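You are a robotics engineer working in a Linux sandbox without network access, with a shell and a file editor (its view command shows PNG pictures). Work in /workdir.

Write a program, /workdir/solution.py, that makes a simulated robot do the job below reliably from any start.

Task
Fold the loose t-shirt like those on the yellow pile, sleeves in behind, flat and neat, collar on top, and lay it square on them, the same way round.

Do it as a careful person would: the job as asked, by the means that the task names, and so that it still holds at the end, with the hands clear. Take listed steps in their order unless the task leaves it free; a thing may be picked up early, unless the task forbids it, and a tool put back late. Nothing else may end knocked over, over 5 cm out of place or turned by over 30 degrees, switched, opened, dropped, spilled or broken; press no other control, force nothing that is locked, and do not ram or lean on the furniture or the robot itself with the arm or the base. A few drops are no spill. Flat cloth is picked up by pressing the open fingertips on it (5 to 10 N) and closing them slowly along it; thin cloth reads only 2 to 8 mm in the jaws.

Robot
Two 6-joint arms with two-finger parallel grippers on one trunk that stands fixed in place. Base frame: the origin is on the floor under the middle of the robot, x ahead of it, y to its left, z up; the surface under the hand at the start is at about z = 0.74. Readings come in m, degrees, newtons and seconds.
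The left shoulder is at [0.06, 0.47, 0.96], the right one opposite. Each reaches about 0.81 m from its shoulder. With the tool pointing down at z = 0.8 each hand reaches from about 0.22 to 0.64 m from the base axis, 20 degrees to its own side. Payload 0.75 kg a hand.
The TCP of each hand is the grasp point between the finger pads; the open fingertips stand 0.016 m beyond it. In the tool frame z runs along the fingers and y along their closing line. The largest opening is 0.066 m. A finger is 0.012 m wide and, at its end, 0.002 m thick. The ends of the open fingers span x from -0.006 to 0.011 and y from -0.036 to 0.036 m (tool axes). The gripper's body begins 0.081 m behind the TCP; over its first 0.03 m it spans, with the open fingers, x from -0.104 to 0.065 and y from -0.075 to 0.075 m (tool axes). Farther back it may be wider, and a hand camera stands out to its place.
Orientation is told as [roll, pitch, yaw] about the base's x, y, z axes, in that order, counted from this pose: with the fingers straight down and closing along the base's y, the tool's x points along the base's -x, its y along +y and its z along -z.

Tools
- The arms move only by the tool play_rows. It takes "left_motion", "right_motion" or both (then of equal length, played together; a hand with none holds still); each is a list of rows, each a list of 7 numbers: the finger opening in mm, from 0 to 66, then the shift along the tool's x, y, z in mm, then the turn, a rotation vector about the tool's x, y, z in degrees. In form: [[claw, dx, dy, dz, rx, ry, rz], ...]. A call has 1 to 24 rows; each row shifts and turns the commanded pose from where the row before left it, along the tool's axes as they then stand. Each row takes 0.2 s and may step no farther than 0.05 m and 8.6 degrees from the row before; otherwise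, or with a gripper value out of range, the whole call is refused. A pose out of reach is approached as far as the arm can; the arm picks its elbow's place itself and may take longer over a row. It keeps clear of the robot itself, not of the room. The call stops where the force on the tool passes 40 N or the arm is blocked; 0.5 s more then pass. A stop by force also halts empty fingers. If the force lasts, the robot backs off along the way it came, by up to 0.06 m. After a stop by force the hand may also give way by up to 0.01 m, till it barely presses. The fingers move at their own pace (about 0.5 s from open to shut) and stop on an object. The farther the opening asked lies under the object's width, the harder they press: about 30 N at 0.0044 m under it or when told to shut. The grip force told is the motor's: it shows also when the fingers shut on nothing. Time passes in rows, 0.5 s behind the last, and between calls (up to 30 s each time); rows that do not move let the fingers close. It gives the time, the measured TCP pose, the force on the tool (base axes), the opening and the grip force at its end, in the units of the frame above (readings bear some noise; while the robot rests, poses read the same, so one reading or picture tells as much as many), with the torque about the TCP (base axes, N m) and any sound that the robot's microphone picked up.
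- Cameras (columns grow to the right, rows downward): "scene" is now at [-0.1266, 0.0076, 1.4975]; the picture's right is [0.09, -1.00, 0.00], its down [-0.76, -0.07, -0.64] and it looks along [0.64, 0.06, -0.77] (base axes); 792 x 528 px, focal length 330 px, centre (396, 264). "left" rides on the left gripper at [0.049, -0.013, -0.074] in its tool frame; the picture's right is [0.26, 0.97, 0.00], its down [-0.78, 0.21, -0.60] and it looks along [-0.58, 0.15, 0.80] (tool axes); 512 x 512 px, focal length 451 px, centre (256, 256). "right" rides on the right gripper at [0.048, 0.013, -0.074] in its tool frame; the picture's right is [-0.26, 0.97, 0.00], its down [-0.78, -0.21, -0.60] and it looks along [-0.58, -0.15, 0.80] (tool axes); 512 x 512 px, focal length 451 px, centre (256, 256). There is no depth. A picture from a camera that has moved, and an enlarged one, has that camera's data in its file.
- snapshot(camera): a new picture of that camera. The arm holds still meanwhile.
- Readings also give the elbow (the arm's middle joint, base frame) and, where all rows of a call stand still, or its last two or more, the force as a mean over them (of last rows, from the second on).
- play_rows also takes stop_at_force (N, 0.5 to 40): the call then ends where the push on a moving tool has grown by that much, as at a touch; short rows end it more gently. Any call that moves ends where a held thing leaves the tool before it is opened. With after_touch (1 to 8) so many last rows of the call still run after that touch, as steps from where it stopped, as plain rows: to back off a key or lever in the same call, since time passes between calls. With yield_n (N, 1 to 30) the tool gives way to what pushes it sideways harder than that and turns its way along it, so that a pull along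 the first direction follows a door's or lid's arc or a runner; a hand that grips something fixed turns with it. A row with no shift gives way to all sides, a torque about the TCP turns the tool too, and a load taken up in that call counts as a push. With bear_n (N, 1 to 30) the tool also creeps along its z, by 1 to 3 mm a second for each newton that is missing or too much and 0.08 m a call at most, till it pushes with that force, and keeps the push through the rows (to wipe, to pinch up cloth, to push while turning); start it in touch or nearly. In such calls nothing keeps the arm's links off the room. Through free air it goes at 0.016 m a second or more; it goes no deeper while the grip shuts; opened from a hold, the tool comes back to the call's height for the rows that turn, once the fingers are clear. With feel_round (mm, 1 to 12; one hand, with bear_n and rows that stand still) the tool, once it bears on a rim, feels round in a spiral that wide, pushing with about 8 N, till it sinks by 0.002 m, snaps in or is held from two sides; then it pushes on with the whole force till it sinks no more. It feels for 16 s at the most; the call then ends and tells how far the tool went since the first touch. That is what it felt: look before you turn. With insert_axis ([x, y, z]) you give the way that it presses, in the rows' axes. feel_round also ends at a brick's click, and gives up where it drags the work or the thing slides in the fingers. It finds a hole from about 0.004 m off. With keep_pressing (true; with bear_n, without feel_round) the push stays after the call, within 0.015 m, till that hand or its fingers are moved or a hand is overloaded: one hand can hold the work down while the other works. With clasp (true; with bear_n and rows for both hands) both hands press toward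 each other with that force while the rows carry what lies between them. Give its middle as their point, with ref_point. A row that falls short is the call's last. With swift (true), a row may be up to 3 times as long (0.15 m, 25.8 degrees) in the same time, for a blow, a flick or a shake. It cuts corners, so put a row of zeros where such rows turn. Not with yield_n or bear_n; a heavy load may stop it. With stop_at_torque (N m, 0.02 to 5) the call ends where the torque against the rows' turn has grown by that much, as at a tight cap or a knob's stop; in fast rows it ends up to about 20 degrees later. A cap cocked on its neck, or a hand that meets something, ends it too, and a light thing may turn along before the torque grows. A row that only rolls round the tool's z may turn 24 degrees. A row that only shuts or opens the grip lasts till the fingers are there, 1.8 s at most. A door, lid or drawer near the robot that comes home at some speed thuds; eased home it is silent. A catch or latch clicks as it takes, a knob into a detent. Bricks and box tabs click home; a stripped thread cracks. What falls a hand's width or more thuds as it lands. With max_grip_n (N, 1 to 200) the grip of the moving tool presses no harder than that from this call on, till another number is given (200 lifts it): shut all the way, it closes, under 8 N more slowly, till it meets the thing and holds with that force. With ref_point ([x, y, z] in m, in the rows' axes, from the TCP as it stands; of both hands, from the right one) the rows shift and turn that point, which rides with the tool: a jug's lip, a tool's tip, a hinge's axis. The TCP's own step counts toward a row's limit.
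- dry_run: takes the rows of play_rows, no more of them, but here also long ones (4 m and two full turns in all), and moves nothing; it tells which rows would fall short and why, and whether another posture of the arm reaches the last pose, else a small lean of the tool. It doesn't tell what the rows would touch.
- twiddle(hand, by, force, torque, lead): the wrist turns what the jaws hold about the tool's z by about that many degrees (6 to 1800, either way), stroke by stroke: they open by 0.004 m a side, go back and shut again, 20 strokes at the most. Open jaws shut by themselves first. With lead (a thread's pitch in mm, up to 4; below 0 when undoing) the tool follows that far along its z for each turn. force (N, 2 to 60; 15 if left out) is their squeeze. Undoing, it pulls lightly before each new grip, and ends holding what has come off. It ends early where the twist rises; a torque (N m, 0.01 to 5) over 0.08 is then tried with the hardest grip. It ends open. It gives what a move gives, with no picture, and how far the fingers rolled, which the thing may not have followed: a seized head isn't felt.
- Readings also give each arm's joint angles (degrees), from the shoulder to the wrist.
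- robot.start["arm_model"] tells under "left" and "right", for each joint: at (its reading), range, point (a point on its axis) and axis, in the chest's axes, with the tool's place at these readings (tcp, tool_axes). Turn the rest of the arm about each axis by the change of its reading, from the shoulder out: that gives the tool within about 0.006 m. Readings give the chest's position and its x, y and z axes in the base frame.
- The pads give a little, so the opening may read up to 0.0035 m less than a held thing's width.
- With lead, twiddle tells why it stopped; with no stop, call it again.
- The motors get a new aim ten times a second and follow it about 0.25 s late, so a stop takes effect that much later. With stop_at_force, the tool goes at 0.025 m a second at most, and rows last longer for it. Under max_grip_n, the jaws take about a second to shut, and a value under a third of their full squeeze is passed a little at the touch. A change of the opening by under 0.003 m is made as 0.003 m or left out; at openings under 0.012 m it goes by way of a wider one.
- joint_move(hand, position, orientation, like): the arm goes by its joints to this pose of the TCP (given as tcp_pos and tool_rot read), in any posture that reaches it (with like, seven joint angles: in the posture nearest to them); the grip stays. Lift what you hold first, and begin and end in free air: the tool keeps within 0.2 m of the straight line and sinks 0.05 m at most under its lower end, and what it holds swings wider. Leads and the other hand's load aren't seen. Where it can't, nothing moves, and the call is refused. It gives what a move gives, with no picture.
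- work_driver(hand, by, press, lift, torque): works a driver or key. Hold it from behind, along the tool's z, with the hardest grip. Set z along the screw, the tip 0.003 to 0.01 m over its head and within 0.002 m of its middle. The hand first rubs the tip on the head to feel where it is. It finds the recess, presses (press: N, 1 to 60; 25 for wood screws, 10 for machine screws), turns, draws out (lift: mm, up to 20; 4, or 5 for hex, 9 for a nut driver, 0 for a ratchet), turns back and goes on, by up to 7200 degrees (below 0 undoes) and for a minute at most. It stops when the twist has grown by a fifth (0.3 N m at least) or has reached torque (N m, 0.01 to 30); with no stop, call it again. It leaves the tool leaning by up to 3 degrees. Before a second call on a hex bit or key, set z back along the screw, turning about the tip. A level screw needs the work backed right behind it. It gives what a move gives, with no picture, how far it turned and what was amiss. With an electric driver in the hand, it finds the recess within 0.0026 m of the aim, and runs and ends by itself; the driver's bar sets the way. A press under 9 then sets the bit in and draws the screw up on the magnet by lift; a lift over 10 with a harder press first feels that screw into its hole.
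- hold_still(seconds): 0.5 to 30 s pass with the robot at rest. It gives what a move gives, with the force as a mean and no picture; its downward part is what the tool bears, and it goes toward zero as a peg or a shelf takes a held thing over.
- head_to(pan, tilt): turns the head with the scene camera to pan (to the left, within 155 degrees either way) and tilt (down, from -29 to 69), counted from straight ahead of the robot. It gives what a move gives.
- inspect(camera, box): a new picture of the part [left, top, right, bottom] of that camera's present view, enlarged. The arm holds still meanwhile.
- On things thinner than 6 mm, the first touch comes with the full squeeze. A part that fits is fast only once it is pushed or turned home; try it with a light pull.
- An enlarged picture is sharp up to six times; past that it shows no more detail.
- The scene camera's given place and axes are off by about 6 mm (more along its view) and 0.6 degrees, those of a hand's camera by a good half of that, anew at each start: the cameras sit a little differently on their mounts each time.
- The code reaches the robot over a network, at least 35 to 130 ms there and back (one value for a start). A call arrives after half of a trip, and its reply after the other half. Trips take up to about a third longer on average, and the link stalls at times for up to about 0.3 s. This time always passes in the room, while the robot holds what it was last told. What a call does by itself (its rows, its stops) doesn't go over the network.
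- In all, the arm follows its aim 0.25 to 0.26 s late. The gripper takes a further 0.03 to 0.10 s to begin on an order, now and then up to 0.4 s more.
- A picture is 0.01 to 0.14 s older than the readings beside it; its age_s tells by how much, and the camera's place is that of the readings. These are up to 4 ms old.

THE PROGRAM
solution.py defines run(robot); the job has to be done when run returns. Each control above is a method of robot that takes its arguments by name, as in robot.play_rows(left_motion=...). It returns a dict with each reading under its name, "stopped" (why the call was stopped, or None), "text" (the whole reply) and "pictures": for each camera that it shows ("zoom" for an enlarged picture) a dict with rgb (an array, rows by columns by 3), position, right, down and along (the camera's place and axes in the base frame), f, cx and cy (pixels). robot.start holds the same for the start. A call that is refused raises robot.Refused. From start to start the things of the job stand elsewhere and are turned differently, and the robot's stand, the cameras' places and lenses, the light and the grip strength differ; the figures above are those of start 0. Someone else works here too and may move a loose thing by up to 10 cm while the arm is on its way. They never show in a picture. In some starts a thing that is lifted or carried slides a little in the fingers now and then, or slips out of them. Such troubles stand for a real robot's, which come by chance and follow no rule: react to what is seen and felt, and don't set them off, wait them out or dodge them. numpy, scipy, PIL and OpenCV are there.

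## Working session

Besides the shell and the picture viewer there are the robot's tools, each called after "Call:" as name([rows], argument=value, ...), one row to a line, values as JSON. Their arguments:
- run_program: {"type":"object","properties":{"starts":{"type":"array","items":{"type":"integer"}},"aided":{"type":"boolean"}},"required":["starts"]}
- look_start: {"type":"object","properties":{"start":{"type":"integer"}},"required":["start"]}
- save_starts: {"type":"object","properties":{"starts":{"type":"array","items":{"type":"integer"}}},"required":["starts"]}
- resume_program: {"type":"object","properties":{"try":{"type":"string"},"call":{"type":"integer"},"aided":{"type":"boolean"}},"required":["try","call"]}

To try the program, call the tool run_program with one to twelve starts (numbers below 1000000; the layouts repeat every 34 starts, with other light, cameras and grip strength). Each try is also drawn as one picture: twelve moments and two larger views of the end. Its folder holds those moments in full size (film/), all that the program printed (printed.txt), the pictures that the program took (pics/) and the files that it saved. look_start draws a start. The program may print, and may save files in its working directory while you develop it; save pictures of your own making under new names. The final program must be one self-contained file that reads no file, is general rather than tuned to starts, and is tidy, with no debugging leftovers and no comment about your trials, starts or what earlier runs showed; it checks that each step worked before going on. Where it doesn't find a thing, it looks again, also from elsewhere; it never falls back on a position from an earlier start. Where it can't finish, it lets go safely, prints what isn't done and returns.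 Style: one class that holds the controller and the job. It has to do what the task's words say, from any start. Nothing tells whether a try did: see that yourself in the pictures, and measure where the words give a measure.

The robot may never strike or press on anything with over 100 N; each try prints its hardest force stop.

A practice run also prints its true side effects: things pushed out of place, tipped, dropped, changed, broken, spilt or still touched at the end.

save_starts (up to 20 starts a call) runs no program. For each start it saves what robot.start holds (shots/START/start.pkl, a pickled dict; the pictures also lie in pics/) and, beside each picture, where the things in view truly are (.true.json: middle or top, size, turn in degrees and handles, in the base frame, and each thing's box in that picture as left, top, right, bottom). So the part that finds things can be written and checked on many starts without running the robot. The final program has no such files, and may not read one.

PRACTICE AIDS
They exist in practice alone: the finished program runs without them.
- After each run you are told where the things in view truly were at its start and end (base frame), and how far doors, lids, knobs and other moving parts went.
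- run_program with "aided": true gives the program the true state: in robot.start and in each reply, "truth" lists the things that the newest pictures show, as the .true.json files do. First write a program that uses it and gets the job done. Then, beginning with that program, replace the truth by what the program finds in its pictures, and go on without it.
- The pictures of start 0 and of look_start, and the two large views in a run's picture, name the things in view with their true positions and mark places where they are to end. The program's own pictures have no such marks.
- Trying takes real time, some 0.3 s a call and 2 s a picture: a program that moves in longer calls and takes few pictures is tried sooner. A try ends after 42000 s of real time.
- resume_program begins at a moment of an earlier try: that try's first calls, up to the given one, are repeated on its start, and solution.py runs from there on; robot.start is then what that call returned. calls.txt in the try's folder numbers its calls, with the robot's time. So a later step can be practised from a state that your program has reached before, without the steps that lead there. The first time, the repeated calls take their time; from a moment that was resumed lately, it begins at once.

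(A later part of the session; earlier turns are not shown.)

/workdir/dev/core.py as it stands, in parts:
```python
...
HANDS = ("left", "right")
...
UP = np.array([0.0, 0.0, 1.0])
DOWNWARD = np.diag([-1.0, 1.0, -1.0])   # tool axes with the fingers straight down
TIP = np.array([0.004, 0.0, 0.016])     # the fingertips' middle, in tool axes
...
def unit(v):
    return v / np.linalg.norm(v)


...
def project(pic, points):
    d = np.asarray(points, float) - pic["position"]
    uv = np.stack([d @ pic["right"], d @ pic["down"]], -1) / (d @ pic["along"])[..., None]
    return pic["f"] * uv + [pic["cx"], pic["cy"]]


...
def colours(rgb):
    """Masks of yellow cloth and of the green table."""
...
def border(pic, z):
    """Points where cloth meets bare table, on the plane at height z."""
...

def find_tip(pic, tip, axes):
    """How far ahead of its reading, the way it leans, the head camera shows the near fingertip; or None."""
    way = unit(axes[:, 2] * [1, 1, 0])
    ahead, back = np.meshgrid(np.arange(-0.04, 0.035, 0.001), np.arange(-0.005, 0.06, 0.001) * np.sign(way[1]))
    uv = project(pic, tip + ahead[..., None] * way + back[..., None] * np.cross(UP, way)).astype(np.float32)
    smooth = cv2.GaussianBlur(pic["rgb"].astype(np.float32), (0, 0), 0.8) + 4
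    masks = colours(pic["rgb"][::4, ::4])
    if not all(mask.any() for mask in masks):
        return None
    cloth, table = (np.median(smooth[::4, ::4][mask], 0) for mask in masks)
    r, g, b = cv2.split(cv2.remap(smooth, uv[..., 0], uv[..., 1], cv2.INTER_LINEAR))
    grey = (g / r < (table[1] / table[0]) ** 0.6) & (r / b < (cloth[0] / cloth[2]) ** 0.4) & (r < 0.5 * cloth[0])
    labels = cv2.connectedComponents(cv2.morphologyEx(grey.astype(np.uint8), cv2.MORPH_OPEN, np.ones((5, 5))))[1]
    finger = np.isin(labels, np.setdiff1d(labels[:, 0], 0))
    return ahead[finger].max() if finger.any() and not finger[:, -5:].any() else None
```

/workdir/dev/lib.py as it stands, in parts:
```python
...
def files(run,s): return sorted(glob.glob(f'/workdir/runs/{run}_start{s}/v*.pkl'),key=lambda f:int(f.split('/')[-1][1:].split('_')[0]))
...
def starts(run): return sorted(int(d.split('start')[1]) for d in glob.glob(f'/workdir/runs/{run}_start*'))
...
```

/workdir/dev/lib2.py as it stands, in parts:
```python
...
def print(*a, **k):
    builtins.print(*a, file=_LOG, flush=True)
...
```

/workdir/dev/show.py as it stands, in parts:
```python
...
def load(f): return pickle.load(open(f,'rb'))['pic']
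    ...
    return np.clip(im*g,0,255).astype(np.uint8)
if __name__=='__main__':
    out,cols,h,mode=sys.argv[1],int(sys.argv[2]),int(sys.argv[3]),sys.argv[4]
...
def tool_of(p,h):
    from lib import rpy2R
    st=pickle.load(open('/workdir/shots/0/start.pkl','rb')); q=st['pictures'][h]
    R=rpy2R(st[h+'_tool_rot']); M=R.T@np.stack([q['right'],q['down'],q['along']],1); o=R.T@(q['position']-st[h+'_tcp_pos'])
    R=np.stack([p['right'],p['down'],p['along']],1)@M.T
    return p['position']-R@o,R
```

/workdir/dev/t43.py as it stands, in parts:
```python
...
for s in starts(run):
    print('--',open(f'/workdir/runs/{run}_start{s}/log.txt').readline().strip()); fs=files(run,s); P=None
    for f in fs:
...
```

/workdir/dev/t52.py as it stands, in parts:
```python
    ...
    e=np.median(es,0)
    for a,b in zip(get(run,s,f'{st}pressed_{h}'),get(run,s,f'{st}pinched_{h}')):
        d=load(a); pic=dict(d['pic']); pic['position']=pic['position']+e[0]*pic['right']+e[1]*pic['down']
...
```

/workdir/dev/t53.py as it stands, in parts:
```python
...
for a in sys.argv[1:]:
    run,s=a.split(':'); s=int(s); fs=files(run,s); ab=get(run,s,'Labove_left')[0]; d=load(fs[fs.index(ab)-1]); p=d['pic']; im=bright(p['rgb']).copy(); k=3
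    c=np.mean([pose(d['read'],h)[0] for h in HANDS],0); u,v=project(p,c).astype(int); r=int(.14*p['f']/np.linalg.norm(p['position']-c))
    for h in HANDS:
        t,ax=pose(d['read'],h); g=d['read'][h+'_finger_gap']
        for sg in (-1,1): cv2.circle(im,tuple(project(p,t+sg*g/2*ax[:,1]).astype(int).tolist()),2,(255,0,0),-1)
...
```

View /workdir/view/a.png

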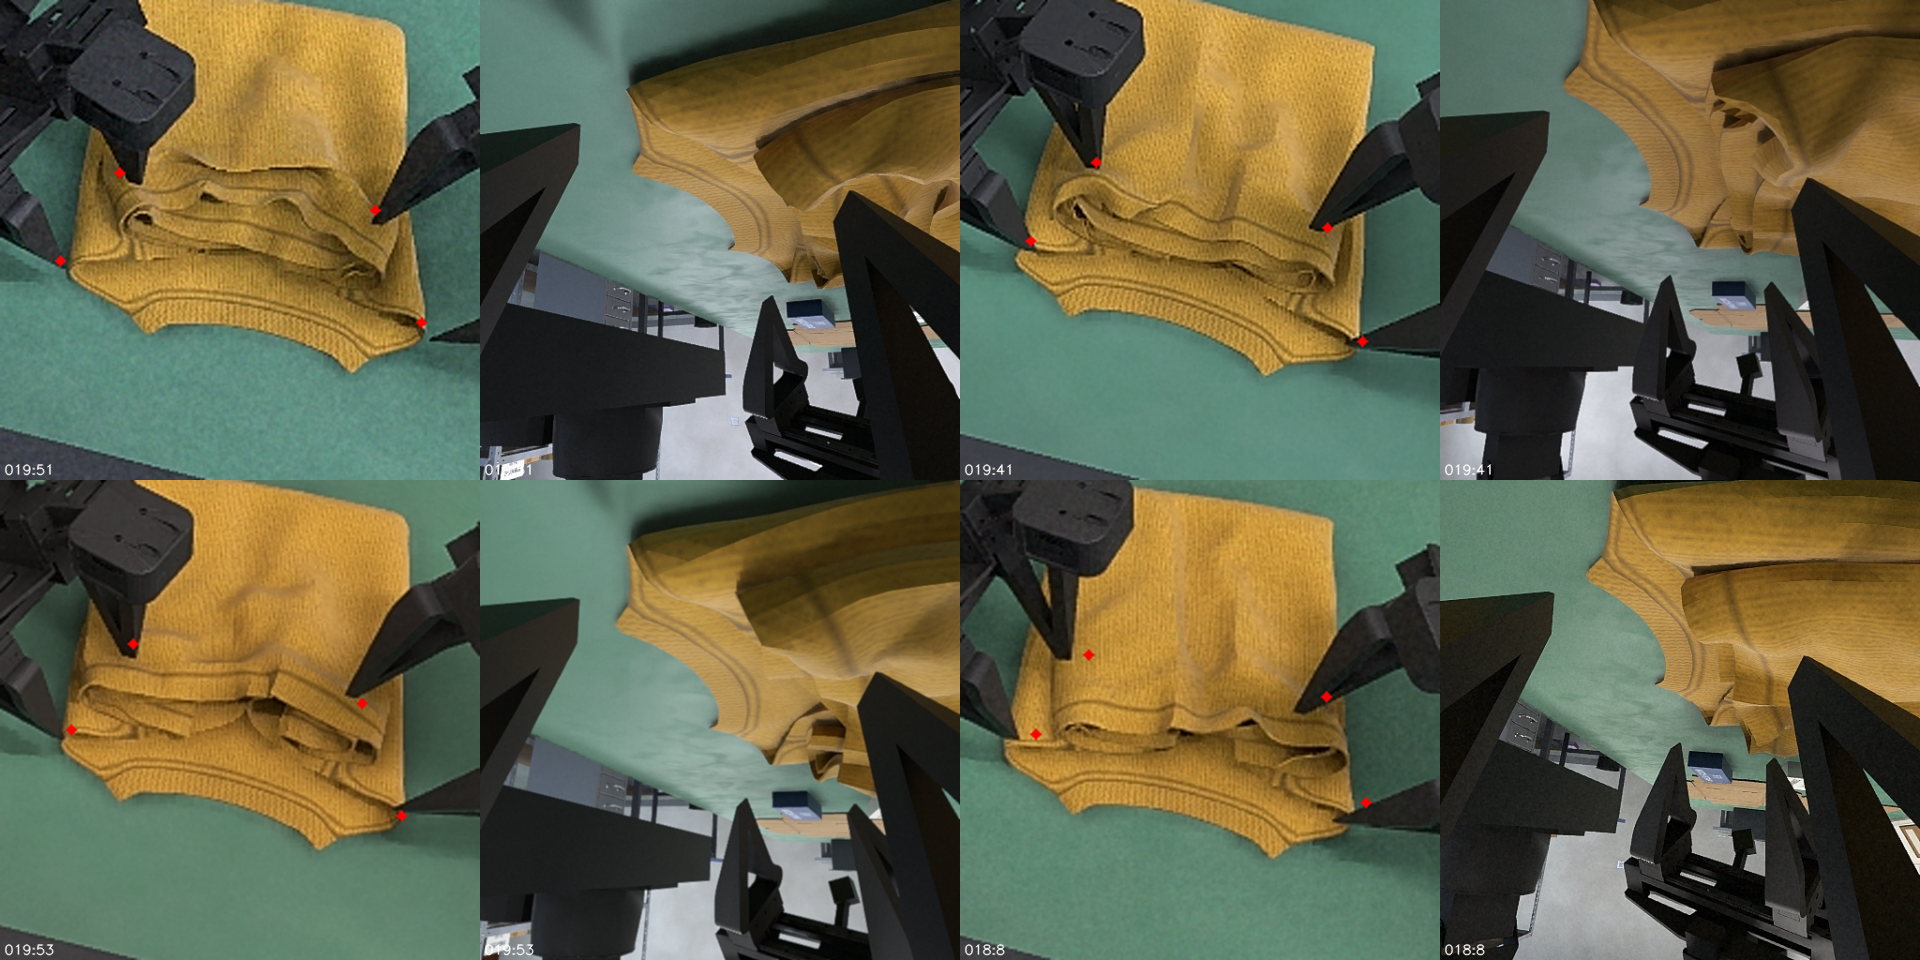

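```bash
cd /workdir/dev; cat > t54.py <<'E'
from show import *; from lib import *; from core import *
import core
def pose(r,h):
    ax=Rotation.from_euler("xyz",r[h+"_tool_rot"],degrees=True).as_matrix()@DOWNWARD
    return r[h+'_tcp_pos']+ax@TIP,ax
def cases(runs):
  for run in runs:
    for s in starts(run):
        fs=files(run,s)
        for st in 'HL':
            ab=get(run,s,st+'above_left'); ab=[a for a in ab if 'hover' in fs[fs.index(a)-1] and 'above_right' in fs[fs.index(a)+1]]
            if not ab: continue
            d=load(fs[fs.index(ab[0])-1])
            for h in HANDS: yield f'{run[1:]}-{s}{st}{h[0]}',d['pic'],*pose(d['read'],h)
def patch(pic,tip,axes):
    way = unit(axes[:, 2] * [1, 1, 0])
    ahead, back = np.meshgrid(np.arange(-0.04, 0.035, 0.001), np.arange(-0.005, 0.06, 0.001) * np.sign(way[1]))
    uv = project(pic, tip + ahead[..., None] * way + back[..., None] * np.cross(UP, way)).astype(np.float32)
    smooth = cv2.GaussianBlur(pic["rgb"].astype(np.float32), (0, 0), 0.8) + 4
    masks = colours(pic["rgb"][::4, ::4])
    cloth, table = (np.median(smooth[::4, ::4][mask], 0) for mask in masks)
    return cv2.remap(smooth, uv[..., 0], uv[..., 1], cv2.INTER_LINEAR),cloth,table
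if __name__=='__main__':
  ims=[]
  for n,pic,tip,ax in cases(sys.argv[1].split(',')):
    P,cloth,table=patch(pic,tip,ax); r,g,b=cv2.split(P)
    grey = (g / r < (table[1] / table[0]) ** 0.6) & (r / b < (cloth[0] / cloth[2]) ** 0.4) & (r < 0.5 * cloth[0])
    f=find_tip(pic,tip,ax)
    if n in sys.argv[2:]: print(n,cloth,table,(table[1] / table[0]) ** 0.6); print((g/r)[22:42:2,0:46:3].round(2)); print(r[22:42:2,0:46:3].round())
    im=cv2.resize((255*np.clip(P/cloth[0],0,1)**.6).astype(np.uint8),None,fx=2.6,fy=2.6); m=cv2.resize(grey.astype(np.uint8),None,fx=2.6,fy=2.6,interpolation=0)
    im[(m-cv2.erode(m,np.ones((3,3))))>0]=(255,0,255)
    if f is not None: im[:,int((f+.04)*2600)]=(255,255,255)
    cv2.putText(im,f'{n} {"-" if f is None else round(1000*f)}',(2,12),0,.45,(255,255,255),1); ims.append(im)
  n=8; ims+=[0*ims[0]]*(-len(ims)%n)
  cv2.imwrite('/workdir/view/a.png',np.vstack([np.hstack(ims[i:i+n]) for i in range(0,len(ims),n)])[...,::-1])
E
python3 t54.py 019 19-51Ll
```

```text
19-51Ll [116.533  91.694  40.796] [59.162 88.205 79.627] 1.2707744
[[1.04 1.02 1.01 1.02 1.01 1.02 1.04 1.19 1.39 1.47 1.45 1.38 0.94 0.8  0.8  0.78]
 [1.04 1.03 1.04 1.01 1.02 1.01 1.   1.05 1.28 1.44 1.45 1.41 0.95 0.82 0.81 0.79]
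 [1.02 1.02 1.02 1.   1.04 0.99 1.   1.01 1.17 1.35 1.42 1.41 0.98 0.82 0.8  0.79]
 [1.06 1.02 0.99 1.01 1.04 0.99 1.02 0.99 1.08 1.26 1.4  1.37 1.02 0.81 0.8  0.8 ]
 [1.21 1.08 1.02 1.04 1.04 1.03 1.03 1.   1.04 1.12 1.33 1.39 1.1  0.84 0.8  0.8 ]
 [1.38 1.28 1.14 1.1  1.02 1.03 1.03 1.01 1.04 1.04 1.21 1.36 1.17 0.86 0.79 0.8 ]
 [1.3  1.29 1.25 1.19 1.01 1.   1.03 1.03 1.04 1.   1.1  1.28 1.29 0.88 0.8  0.79]
 [1.26 1.32 1.36 1.3  1.1  1.03 1.04 1.05 1.05 1.01 1.04 1.18 1.27 0.91 0.81 0.78]
 [1.5  1.64 1.65 1.47 1.29 1.15 1.1  1.06 1.05 1.01 1.   1.11 1.24 0.96 0.81 0.78]
 [1.46 1.58 1.73 1.8  1.52 1.5  1.33 1.24 1.19 1.12 1.06 1.12 1.19 0.99 0.82 0.79]]
[[ 40.  57.  60.  40.  37.  39.  38.  37.  45.  41.  38.  36.  61.  88. 114. 129.]
 [ 45.  58.  57.  37.  39.  38.  40.  37.  42.  41.  37.  36.  59.  89. 113. 131.]
 [ 48.  62.  57.  36.  38.  36.  39.  38.  38.  42.  38.  36.  54.  89. 111. 131.]
 [ 44.  63.  54.  36.  36.  36.  38.  38.  39.  38.  40.  35.  50.  87. 110. 130.]
 [ 25.  42.  45.  36.  36.  37.  39.  38.  38.  36.  40.  35.  44.  86. 106. 121.]
 [ 13.  23.  27.  33.  37.  39.  39.  38.  37.  39.  40.  36.  39.  85.  97. 121.]
 [  8.  17.  24.  28.  37.  41.  40.  39.  37.  43.  39.  36.  35.  73.  94. 109.]
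 [ 11.  13.  24.  24.  35.  39.  39.  37.  36.  42.  39.  35.  35.  61.  96. 106.]
 [ 15.  13.  18.  22.  29.  34.  36.  37.  38.  41.  39.  36.  36.  56. 100. 113.]
 [ 33.  28.  22.  21.  26.  26.  28.  33.  35.  38.  38.  36.  34.  51. 107. 119.]]
```

View /workdir/view/a.png

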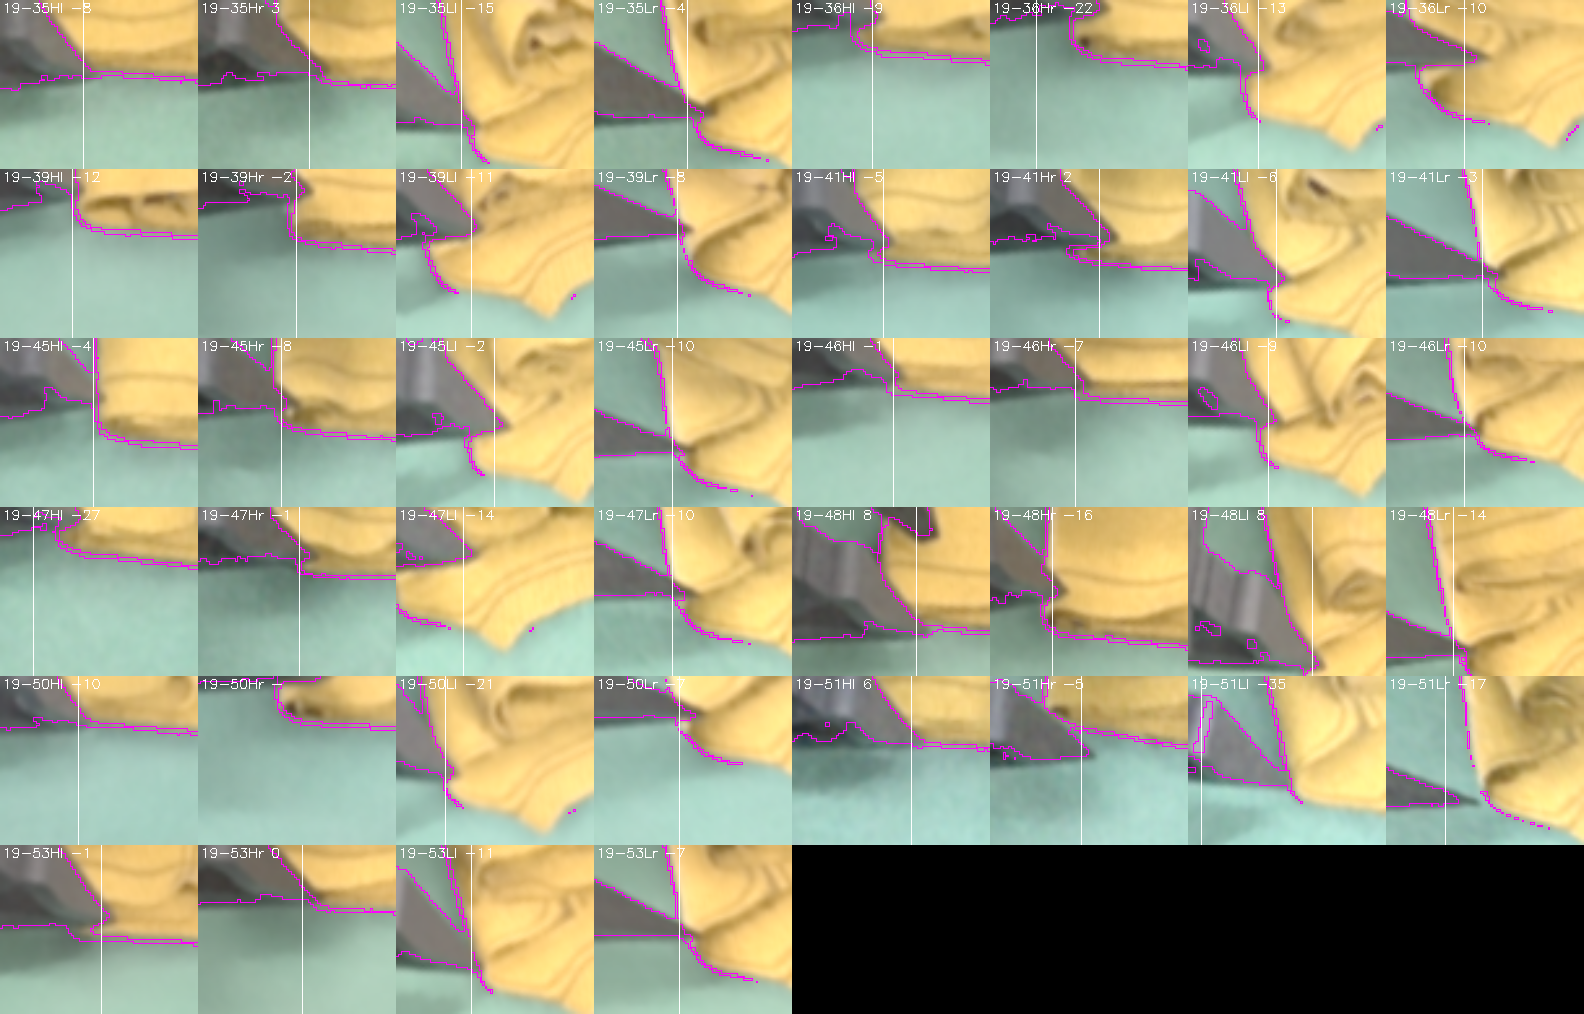

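```bash
cd /workdir/dev; python3 - <<'E'
c=open('core.py').read()
def rep(a,b):
    global c
    assert c.count(a)==1,a
    c=c.replace(a,b)
rep('''def find_tip(pic, tip, axes):
    """How far ahead of its reading, the way it leans, the head camera shows the near fingertip; or None."""
    way = unit(axes[:, 2] * [1, 1, 0])
    ahead, back = np.meshgrid(np.arange(-0.04, 0.035, 0.001), np.arange(-0.005, 0.06, 0.001) * np.sign(way[1]))
    uv = project(pic, tip + ahead[..., None] * way + back[..., None] * np.cross(UP, way)).astype(np.float32)
''','''def find_tip(pic, tip, way):
    """How far ahead of this place, the way it leans, the head camera shows a fingertip; or None."""
    ahead, aside = np.meshgrid(np.arange(-0.045, 0.035, 0.001), np.arange(-0.024, 0.024, 0.001))
    uv = project(pic, tip + ahead[..., None] * way + aside[..., None] * np.cross(UP, way)).astype(np.float32)
''')
rep('(r < 0.5 * cloth[0])','(r < 0.8 * cloth[0])')
rep('''    return ahead[finger].max() if finger.any() and not finger[:, -5:].any() else None''','''    return ahead[finger].max() if finger.any() and -0.028 < ahead[finger].max() < 0.022 else None''')
open('core.py','w').write(c)
E
cat > t54.py <<'E'
from show import *; from lib import *; from core import *
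import re
def pose(r,h):
    ax=Rotation.from_euler("xyz",r[h+"_tool_rot"],degrees=True).as_matrix()@DOWNWARD
    return r[h+'_tcp_pos']+ax@TIP,ax
def cases(runs):
  for run in runs:
    for s in starts(run):
        fs=files(run,s); log=open(f'/workdir/runs/{run}_start{s}/log.txt').read()
        for st in 'HL':
            ab=get(run,s,st+'above_left'); ab=[a for a in ab if 'hover' in fs[fs.index(a)-1] and 'above_right' in fs[fs.index(a)+1]]
            if not ab: continue
            f=fs[fs.index(ab[0])-1]; d=load(f); L=log[log.index('== '+f.split('/')[-1].split('_')[0]+' '):]
            for h in HANDS:
                m=re.search(r'aim '+h+r' \d+ \[.*?\] \[(.*?)\]',L); sh=np.r_[np.array(m[1].split(),float)/1000,0]
                old=re.search(r'tips '+h+r' (\S+)',L)
                tip,ax=pose(d['read'],h); way=unit(ax[:,2]*[1,1,0]); out=unit(ax[:,1]*[1,1,0]); out*=-np.sign(out[0]); way=unit(way-(way@out)*out)
                yield f'{run[1:]}-{s}{st}{h[0]}',d['pic'],tip+(d['read'][h+'_finger_gap']/2-sh@out)*out,way,old and old[1]
def patch(pic,tip,way):
    ahead, back = np.meshgrid(np.arange(-0.045, 0.035, 0.001), np.arange(-0.024, 0.024, 0.001) * np.sign(way[1]))
    uv = project(pic, tip + ahead[..., None] * way + back[..., None] * np.cross(UP, way)).astype(np.float32)
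    smooth = cv2.GaussianBlur(pic["rgb"].astype(np.float32), (0, 0), 0.8) + 4
    masks = colours(pic["rgb"][::4, ::4])
    cloth, table = (np.median(smooth[::4, ::4][mask], 0) for mask in masks)
    return cv2.remap(smooth, uv[..., 0], uv[..., 1], cv2.INTER_LINEAR),cloth,table
ims=[];V=[]
for n,pic,tip,way,old in cases(sys.argv[1].split(',')):
    P,cloth,table=patch(pic,tip,way); f=find_tip(pic,tip,way); V.append(np.nan if f is None else 1000*f)
    im=cv2.resize((255*np.clip(P/cloth[0],0,1)**.6).astype(np.uint8),None,fx=2,fy=2)
    if f is not None: im[:,int((f+.045)*2000)]=(255,0,0)
    cv2.putText(im,f'{n} {"-" if f is None else round(1000*f)}',(2,12),0,.45,(255,255,255),1); ims.append(im)
V=np.array(V).reshape(-1,4); print(np.nanmean(V,0),np.nanstd(V,0),np.isnan(V).sum())
n=12; ims+=[0*ims[0]]*(-len(ims)%n)
cv2.imwrite('/workdir/view/a.png',np.vstack([np.hstack(ims[i:i+n]) for i in range(0,len(ims),n)])[...,::-1])
E
python3 t54.py 016,017,018,019
```

```text
[-5.    -0.681 -4.277 -1.723] [7.128 7.008 7.067 7.31 ] 0
```

View /workdir/view/a.png

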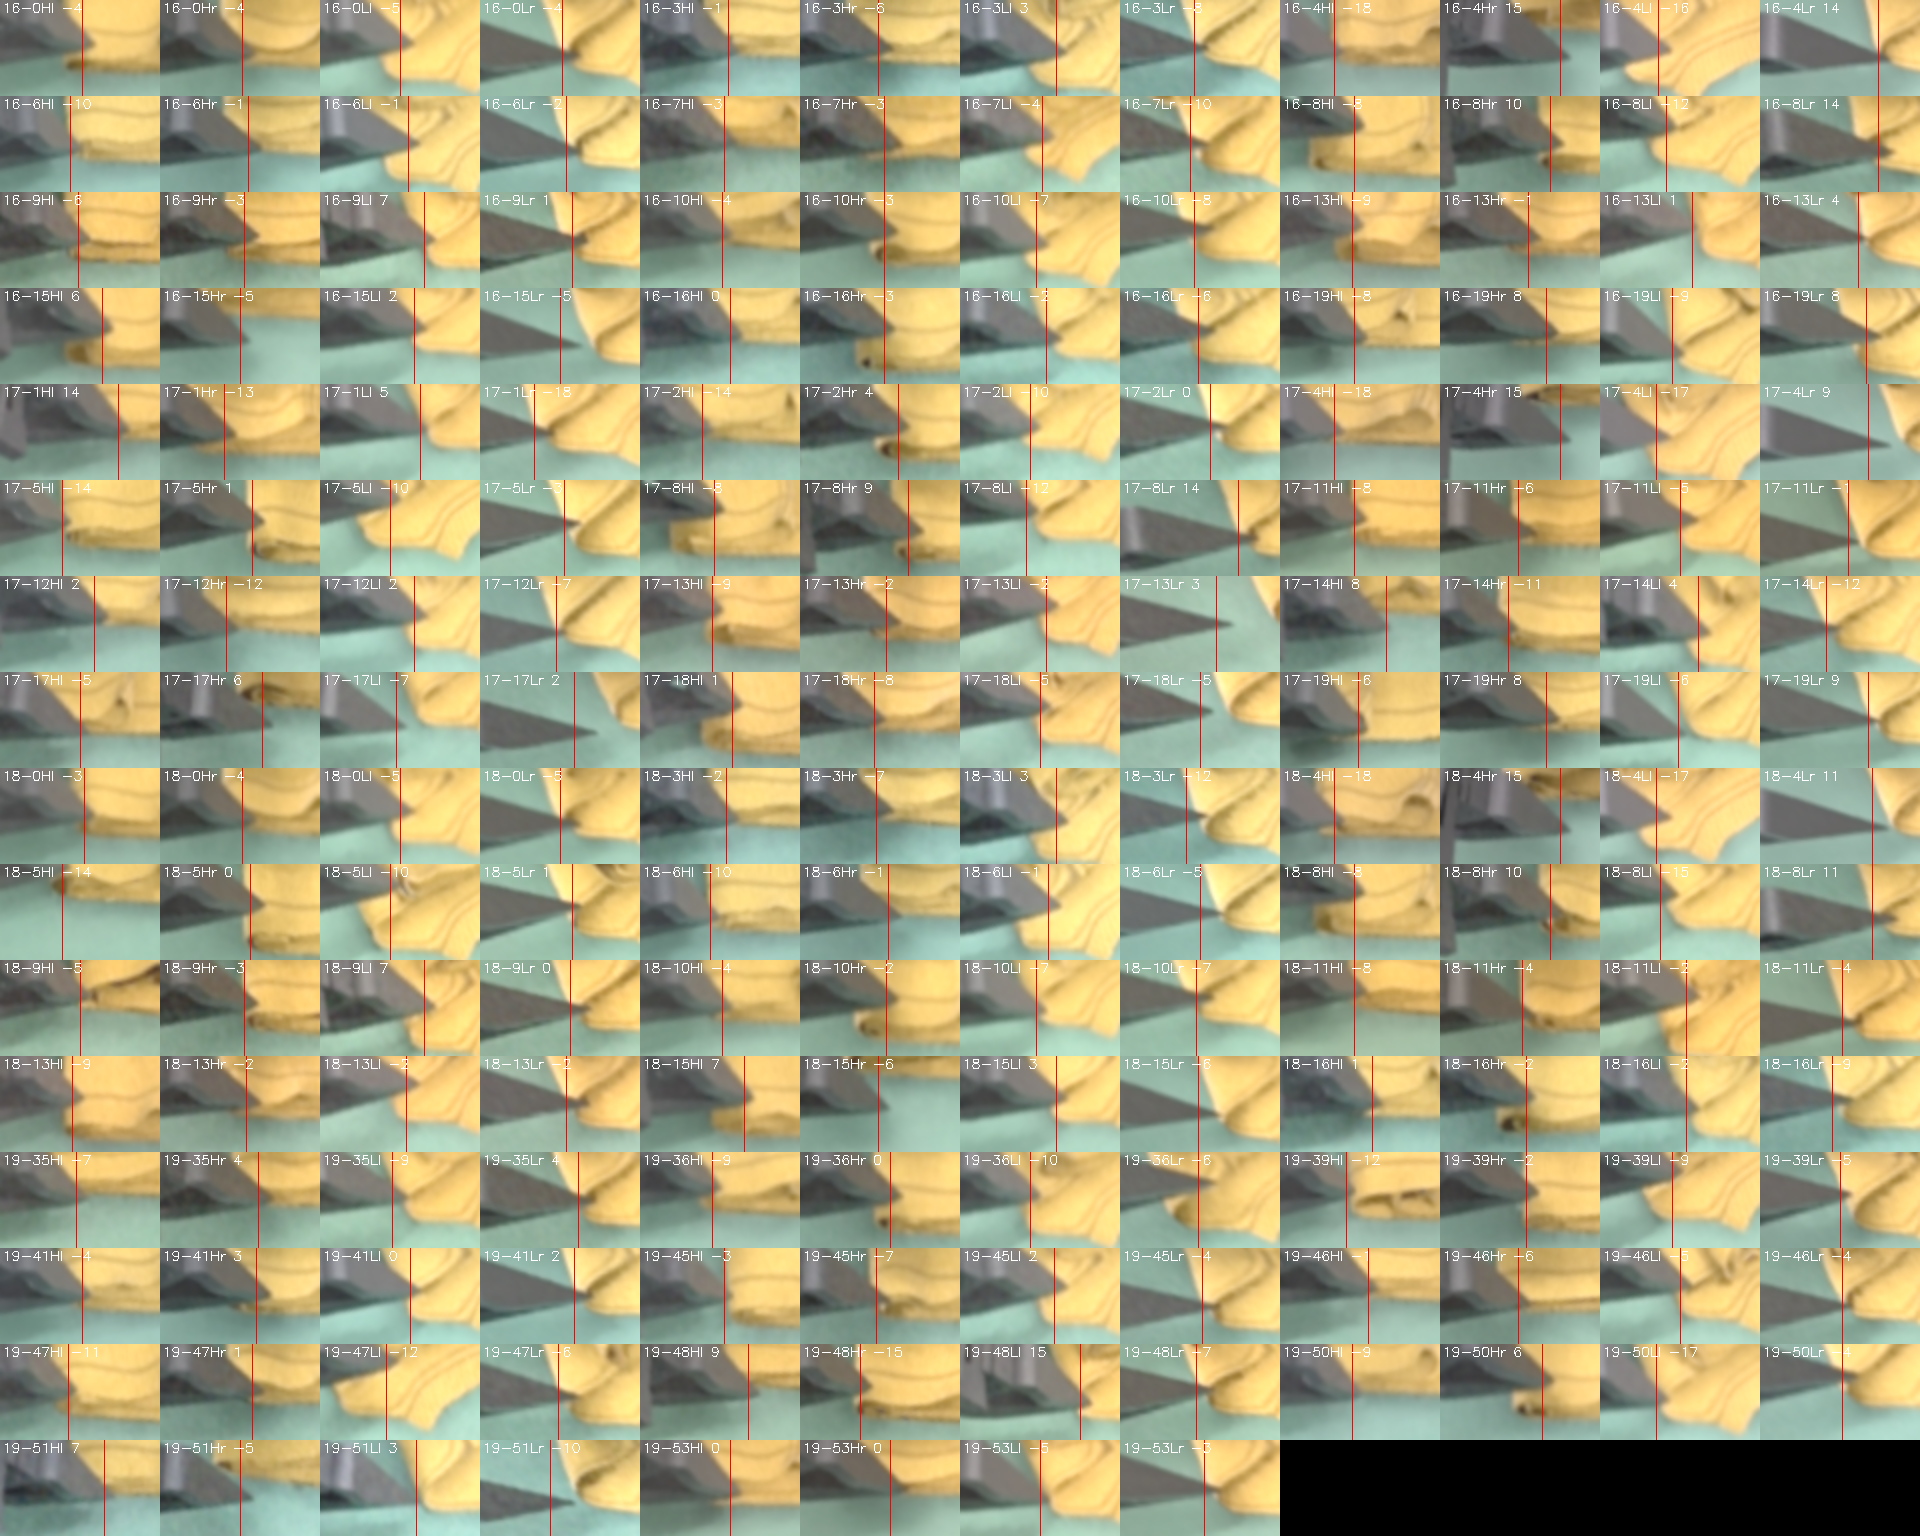

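```bash
cd /workdir/dev; cat > t55.py <<'E'
import sys; runs=sys.argv[1]; sys.argv=sys.argv[:1]+['019']
src=open('t54.py').read().split('ims=[];V=[]')[0]; exec(src)
def tip2(pic,tip,way):
    P,cloth,table=patch(pic,tip,way); r,g,b=cv2.split(P)
    grey = (g / r < (table[1] / table[0]) ** 0.6) & (r / b < (cloth[0] / cloth[2]) ** 0.4) & (r < 0.8 * cloth[0])
    labels = cv2.connectedComponents(cv2.morphologyEx(grey.astype(np.uint8), cv2.MORPH_OPEN, np.ones((5, 5))))[1]
    f = np.isin(labels, np.setdiff1d(labels[:, 0], 0)); rr,cc=np.nonzero(f); return cc.max()-45, rr[cc==cc.max()].mean()-24
R={}
for n,pic,tip,way,old in cases(runs.split(',')):
    run,rest=n.split('-'); run='0'+run; s=int(rest[:-2]); st=rest[-2]; h={'l':'left','r':'right'}[rest[-1]]
    a,b=tip2(pic,tip,way)
    d=load(get(run,s,f'{st}pressed_{h}')[0]); t,ax=pose(d['read'],h); g=d['read'][h+'_finger_gap']
    out=unit(ax[:,1]*[1,1,0]); sg=-np.sign(out[0]); out*=sg; near=t+sg*g/2*ax[:,1]+0.007*ax[:,0]
    P=border(d['pic'],near[2]+.002)-near[:2]; u=P@way[:2]; v=P@out[:2]
    k=(np.abs(u)<.012)&(np.abs(v)<.04)
    if k.sum()<3: print(n,a,b,'none'); continue
    R.setdefault(st+h,[]).append((a,b,-1000*np.percentile(v[k],70),n))
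for k,v in R.items():
    X=np.array([x[:3] for x in v],float); print(k,len(X),'mean',X.mean(0),'sd',X.std(0),'corr b',np.corrcoef(X.T)[1,2].round(2),'slope',np.polyfit(X[:,1],X[:,2],1).round(2),'corr a',np.corrcoef(X.T)[0,2].round(2))
    print('   ',' '.join(f'{x[3][:-2]}:{x[1]:.0f}/{x[2]:.0f}' for x in sorted(v,key=lambda x:x[2])))
E
python3 t55.py 016,017,018,019
```

```text
17-11Hl -8 -6.0 none
17-17Ll -7 1.0 none
17-19Ll -6 5.0 none
18-11Hl -8 -9.5 none
18-11Ll -2 -7.0 none
19-36Ll -10 -3.5 none
19-45Hl -3 -4.5 none
Hleft 44 mean [-4.909 -3.83   6.151] sd [7.332 4.735 3.536] corr b 0.66 slope [0.49 8.03] corr a 0.05
    18-5:-22/-2 17-18:-9/-0 16-15:-6/1 17-13:-8/2 16-8:-11/2 17-8:-11/2 16-13:-8/2 18-8:-12/2 19-36:-7/3 16-19:-2/3 18-15:-5/3 16-10:-2/3 18-13:-4/4 17-12:-7/5 18-9:-7/5 16-0:-4/5 17-4:-1/5 16-4:1/6 18-10:-2/6 19-39:-11/6 18-0:-2/6 16-16:-4/7 19-51:2/7 17-1:-3/7 18-16:-2/7 17-19:2/7 18-3:-1/7 17-2:-3/7 19-50:-2/7 18-4:1/8 19-46:-5/8 16-3:-1/8 17-5:-4/8 18-6:1/8 19-41:-1/8 19-53:0/9 16-9:-2/9 17-14:-2/9 16-7:-3/10 19-48:-2/10 16-6:0/10 19-47:-1/11 17-17:5/12 19-35:-3/18
Hright 47 mean [-0.681 -1.33   7.922] sd [7.008 2.56  3.23 ] corr b 0.34 slope [0.43 8.49] corr a 0.27
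    19-47:-1/0 18-13:-2/2 16-16:-4/2 19-48:-3/3 16-9:-2/4 18-3:-6/4 16-13:-2/5 19-36:-3/5 17-13:-2/5 19-35:-2/5 18-6:0/5 19-45:1/6 19-50:-6/6 18-5:-4/6 18-16:-4/6 17-14:2/7 18-9:-3/7 16-7:-4/7 17-17:0/7 16-6:0/7 17-18:-1/7 19-46:3/7 17-5:-4/8 16-3:-2/8 17-1:0/8 18-8:-0/8 19-39:-4/8 16-15:-0/9 18-0:0/9 17-19:-2/9 18-15:-2/9 17-4:2/10 17-2:-4/10 18-11:4/10 16-8:-1/10 16-0:1/10 16-19:-2/11 17-8:0/11 19-53:-2/11 16-10:-5/11 18-10:-5/12 16-4:2/12 19-51:2/12 17-11:2/13 17-12:1/13 19-41:-4/14 18-4:4/14
Lleft 43 mean [-4.093 -4.116  4.124] sd [7.31  5.645 2.777] corr b 0.47 slope [0.23 5.08] corr a 0.27
    17-13:-10/-2 18-5:-14/-2 17-5:-16/-1 16-4:-0/-1 18-13:-11/1 16-15:-5/1 16-19:7/1 16-13:-7/1 19-39:-16/2 17-18:-8/2 18-16:-0/2 18-8:-13/3 17-12:-6/3 19-51:4/3 19-47:-16/3 17-1:-3/3 17-4:2/3 16-8:-10/4 19-41:-3/4 16-10:0/4 18-15:-4/4 17-2:-4/4 19-46:-7/4 16-16:-1/4 18-6:-4/4 18-4:-1/5 17-11:-4/5 18-3:1/5 16-3:1/6 17-8:-11/6 16-7:-6/6 16-0:-4/6 19-45:-6/6 19-53:4/6 18-0:-4/7 16-6:-1/7 19-50:1/7 18-9:-2/7 16-9:-1/8 18-10:0/8 17-14:2/8 19-48:4/9 19-35:-4/10
Lright 47 mean [-1.723  0.585  6.039] sd [7.31  3.739 4.702] corr b 0.19 slope [0.24 5.9 ] corr a -0.04
    19-47:1/-3 19-36:-8/-2 16-13:-2/-0 16-9:1/1 19-35:1/1 19-48:-2/2 18-3:-1/2 18-15:4/2 18-6:0/2 18-13:0/3 17-18:-6/3 18-9:1/3 18-8:4/3 18-16:-3/4 17-13:0/4 19-45:5/4 16-7:0/4 18-5:-1/5 16-16:-3/5 17-14:3/5 16-3:-2/5 16-19:0/5 17-17:6/6 19-46:4/6 16-8:3/6 16-4:4/6 19-50:-7/6 19-53:-2/6 17-8:5/6 17-5:-2/7 17-4:5/8 16-10:-5/8 16-6:2/8 17-1:-2/8 19-39:-4/8 18-0:4/8 19-51:7/8 18-4:5/9 17-19:-2/9 16-15:3/9 17-2:-3/9 18-11:6/9 16-0:4/10 17-11:7/11 19-41:-2/12 18-10:-4/19 17-12:3/25
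```

```bash
cd /workdir/runs; grep -h "^  #" 01[3-9]_start*/log.txt | grep -o "\['.*" | sed 's/[-0-9.]\+/N/g' | cut -c1-160 | sort | uniq -c | sort -rn | head -20; grep "SETBACK" 01[4-9]_start*/log.txt | sed 's/\/log.txt:SETBACK//' | uniq -c; grep -B0 "left the\|no longer\|slip" 01[3-9]_start*/log.txt | grep "#" | cut -c1-260 | head
```

```text
     15 ['right hand out of reach, approached as far as the arm can: row N (row N: joint N at its end (N is at the shoulder); short by N m and N degrees)']
     11 ['stopped in row N (left hand): the held thing left the tool; the commanded pose is now the measured one']
     10 ['stopped in row N (right hand): the held thing left the tool; the commanded pose is now the measured one']
      8 ['left hand out of reach, approached as far as the arm can: row N (row N: joint N at its end (N is at the shoulder); short by N m and N degrees)']
      6 ['stopped in row N (right hand): the force on the tool passed its limit at N N (the readings are from after the stop); the commanded pose is now the measured on
      6 ['stopped in row N (left hand): the force on the tool passed its limit at N N (the readings are from after the stop); the commanded pose is now the measured one
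      4 014_start19 the fingers get no hold of the cloth
      3 014_start2 the fingers get no hold of the cloth
      4 014_start5 the shirt's edge is not where it should be
      1 014_start9 the fingers get no hold of the cloth
      1 015_start4 the fingers get no hold of the cloth
      4 015_start4 the fingers get the hem without the shoulders
      1 016_start4 the fingers get no hold of the cloth
      2 017_start11 the fingers get no hold of the cloth
      1 017_start13 the fingers get no hold of the cloth
      1 017_start4 the cloth slips out of the fingers
      4 019_start52 the fingers get no hold of the cloth
013_start12/log.txt:  #20 n=8 l:[0.272 0.142 0.74 ] e=[ 5 -5  9] F=[0 0 5] g=28.6 r:[ 0.388 -0.183  0.741] e=[5 6 9] F=[-2 -1  1] g=27.9 ['stopped in row 3 (right hand): the held thing left the tool; the commanded pose is now the measured one']
013_start14/log.txt:  #25 n=8 l:[0.267 0.154 0.741] e=[ 5 -4  9] F=[-1  1  5] g=23.5 r:[ 0.367 -0.178  0.74 ] e=[3 5 9] F=[-2 -2  5] g=23.3 ['stopped in row 4 (right hand): the held thing left the tool; the commanded pose is now the measured one']
013_start19/log.txt:  #128 n=9 l:[ 0.531 -0.006  0.763] e=[ 1 -4 12] F=[-3  2  4] g=18.7 r:[ 0.527 -0.138  0.752] e=[ 2 10 12] F=[ 0 -1  3] g=18.7 ['stopped in row 6 (right hand): the held thing left the tool; the commanded pose is now the measured one']
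013_start4/log.txt:  #52 n=14 l:[0.529 0.158 0.806] e=[181   9  30] F=[-4  2  0] g=0.0 r:[ 0.48  -0.173  0.766] e=[78  1  1] F=[2 2 0] g=0.0 ['stopped in row 4 (left hand): the held thing left the tool; the commanded pose is now the measured one']
013_start8/log.txt:  #20 n=8 l:[0.291 0.154 0.741] e=[ 6 -4  9] F=[0 1 6] g=23.2 r:[ 0.399 -0.176  0.741] e=[5 6 8] F=[-1 -2  4] g=22.6 ['stopped in row 4 (right hand): the held thing left the tool; the commanded pose is now the measured one']
013_start8/log.txt:  #75 n=8 l:[0.291 0.068 0.741] e=[ 3 -3  5] F=[-1  1  1] g=13.7 r:[ 0.302 -0.066  0.748] e=[ 6  5 10] F=[ 0 -2  4] g=12.5 ['stopped in row 6 (right hand): the held thing left the tool; the commanded pose is now the measured one']
014_start0/log.txt:  #115 n=10 l:[ 0.31  -0.091  0.744] e=[ 2 -5 11] F=[-1  0  3] g=9.1 r:[ 0.32  -0.203  0.755] e=[10  8 12] F=[0 1 4] g=12.3 ['stopped in row 9 (right hand): the held thing left the tool; the commanded pose is now the measured one']
014_start14/log.txt:  #25 n=9 l:[0.267 0.153 0.741] e=[ 5 -4  9] F=[-1  1  4] g=25.2 r:[ 0.368 -0.176  0.74 ] e=[4 6 9] F=[-1 -2  1] g=25.4 ['stopped in row 4 (left hand): the held thing left the tool; the commanded pose is now the measured one']
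014_start4/log.txt:  #75 n=8 l:[0.286 0.077 0.746] e=[-1 -5  8] F=[-2  3  7] g=16.1 r:[ 0.3   -0.064  0.752] e=[ 4  7 10] F=[ 1 -2  4] g=17.2 ['stopped in row 5 (left hand): the held thing left the tool; the commanded pose is now the measured one']
015_start12/log.txt:  #20 n=8 l:[0.271 0.145 0.74 ] e=[ 4 -5  6] F=[0 1 2] g=28.3 r:[ 0.386 -0.177  0.741] e=[4 5 8] F=[-1 -2  2] g=27.9 ['stopped in row 3 (right hand): the held thing left the tool; the commanded pose is now the measured one']
```

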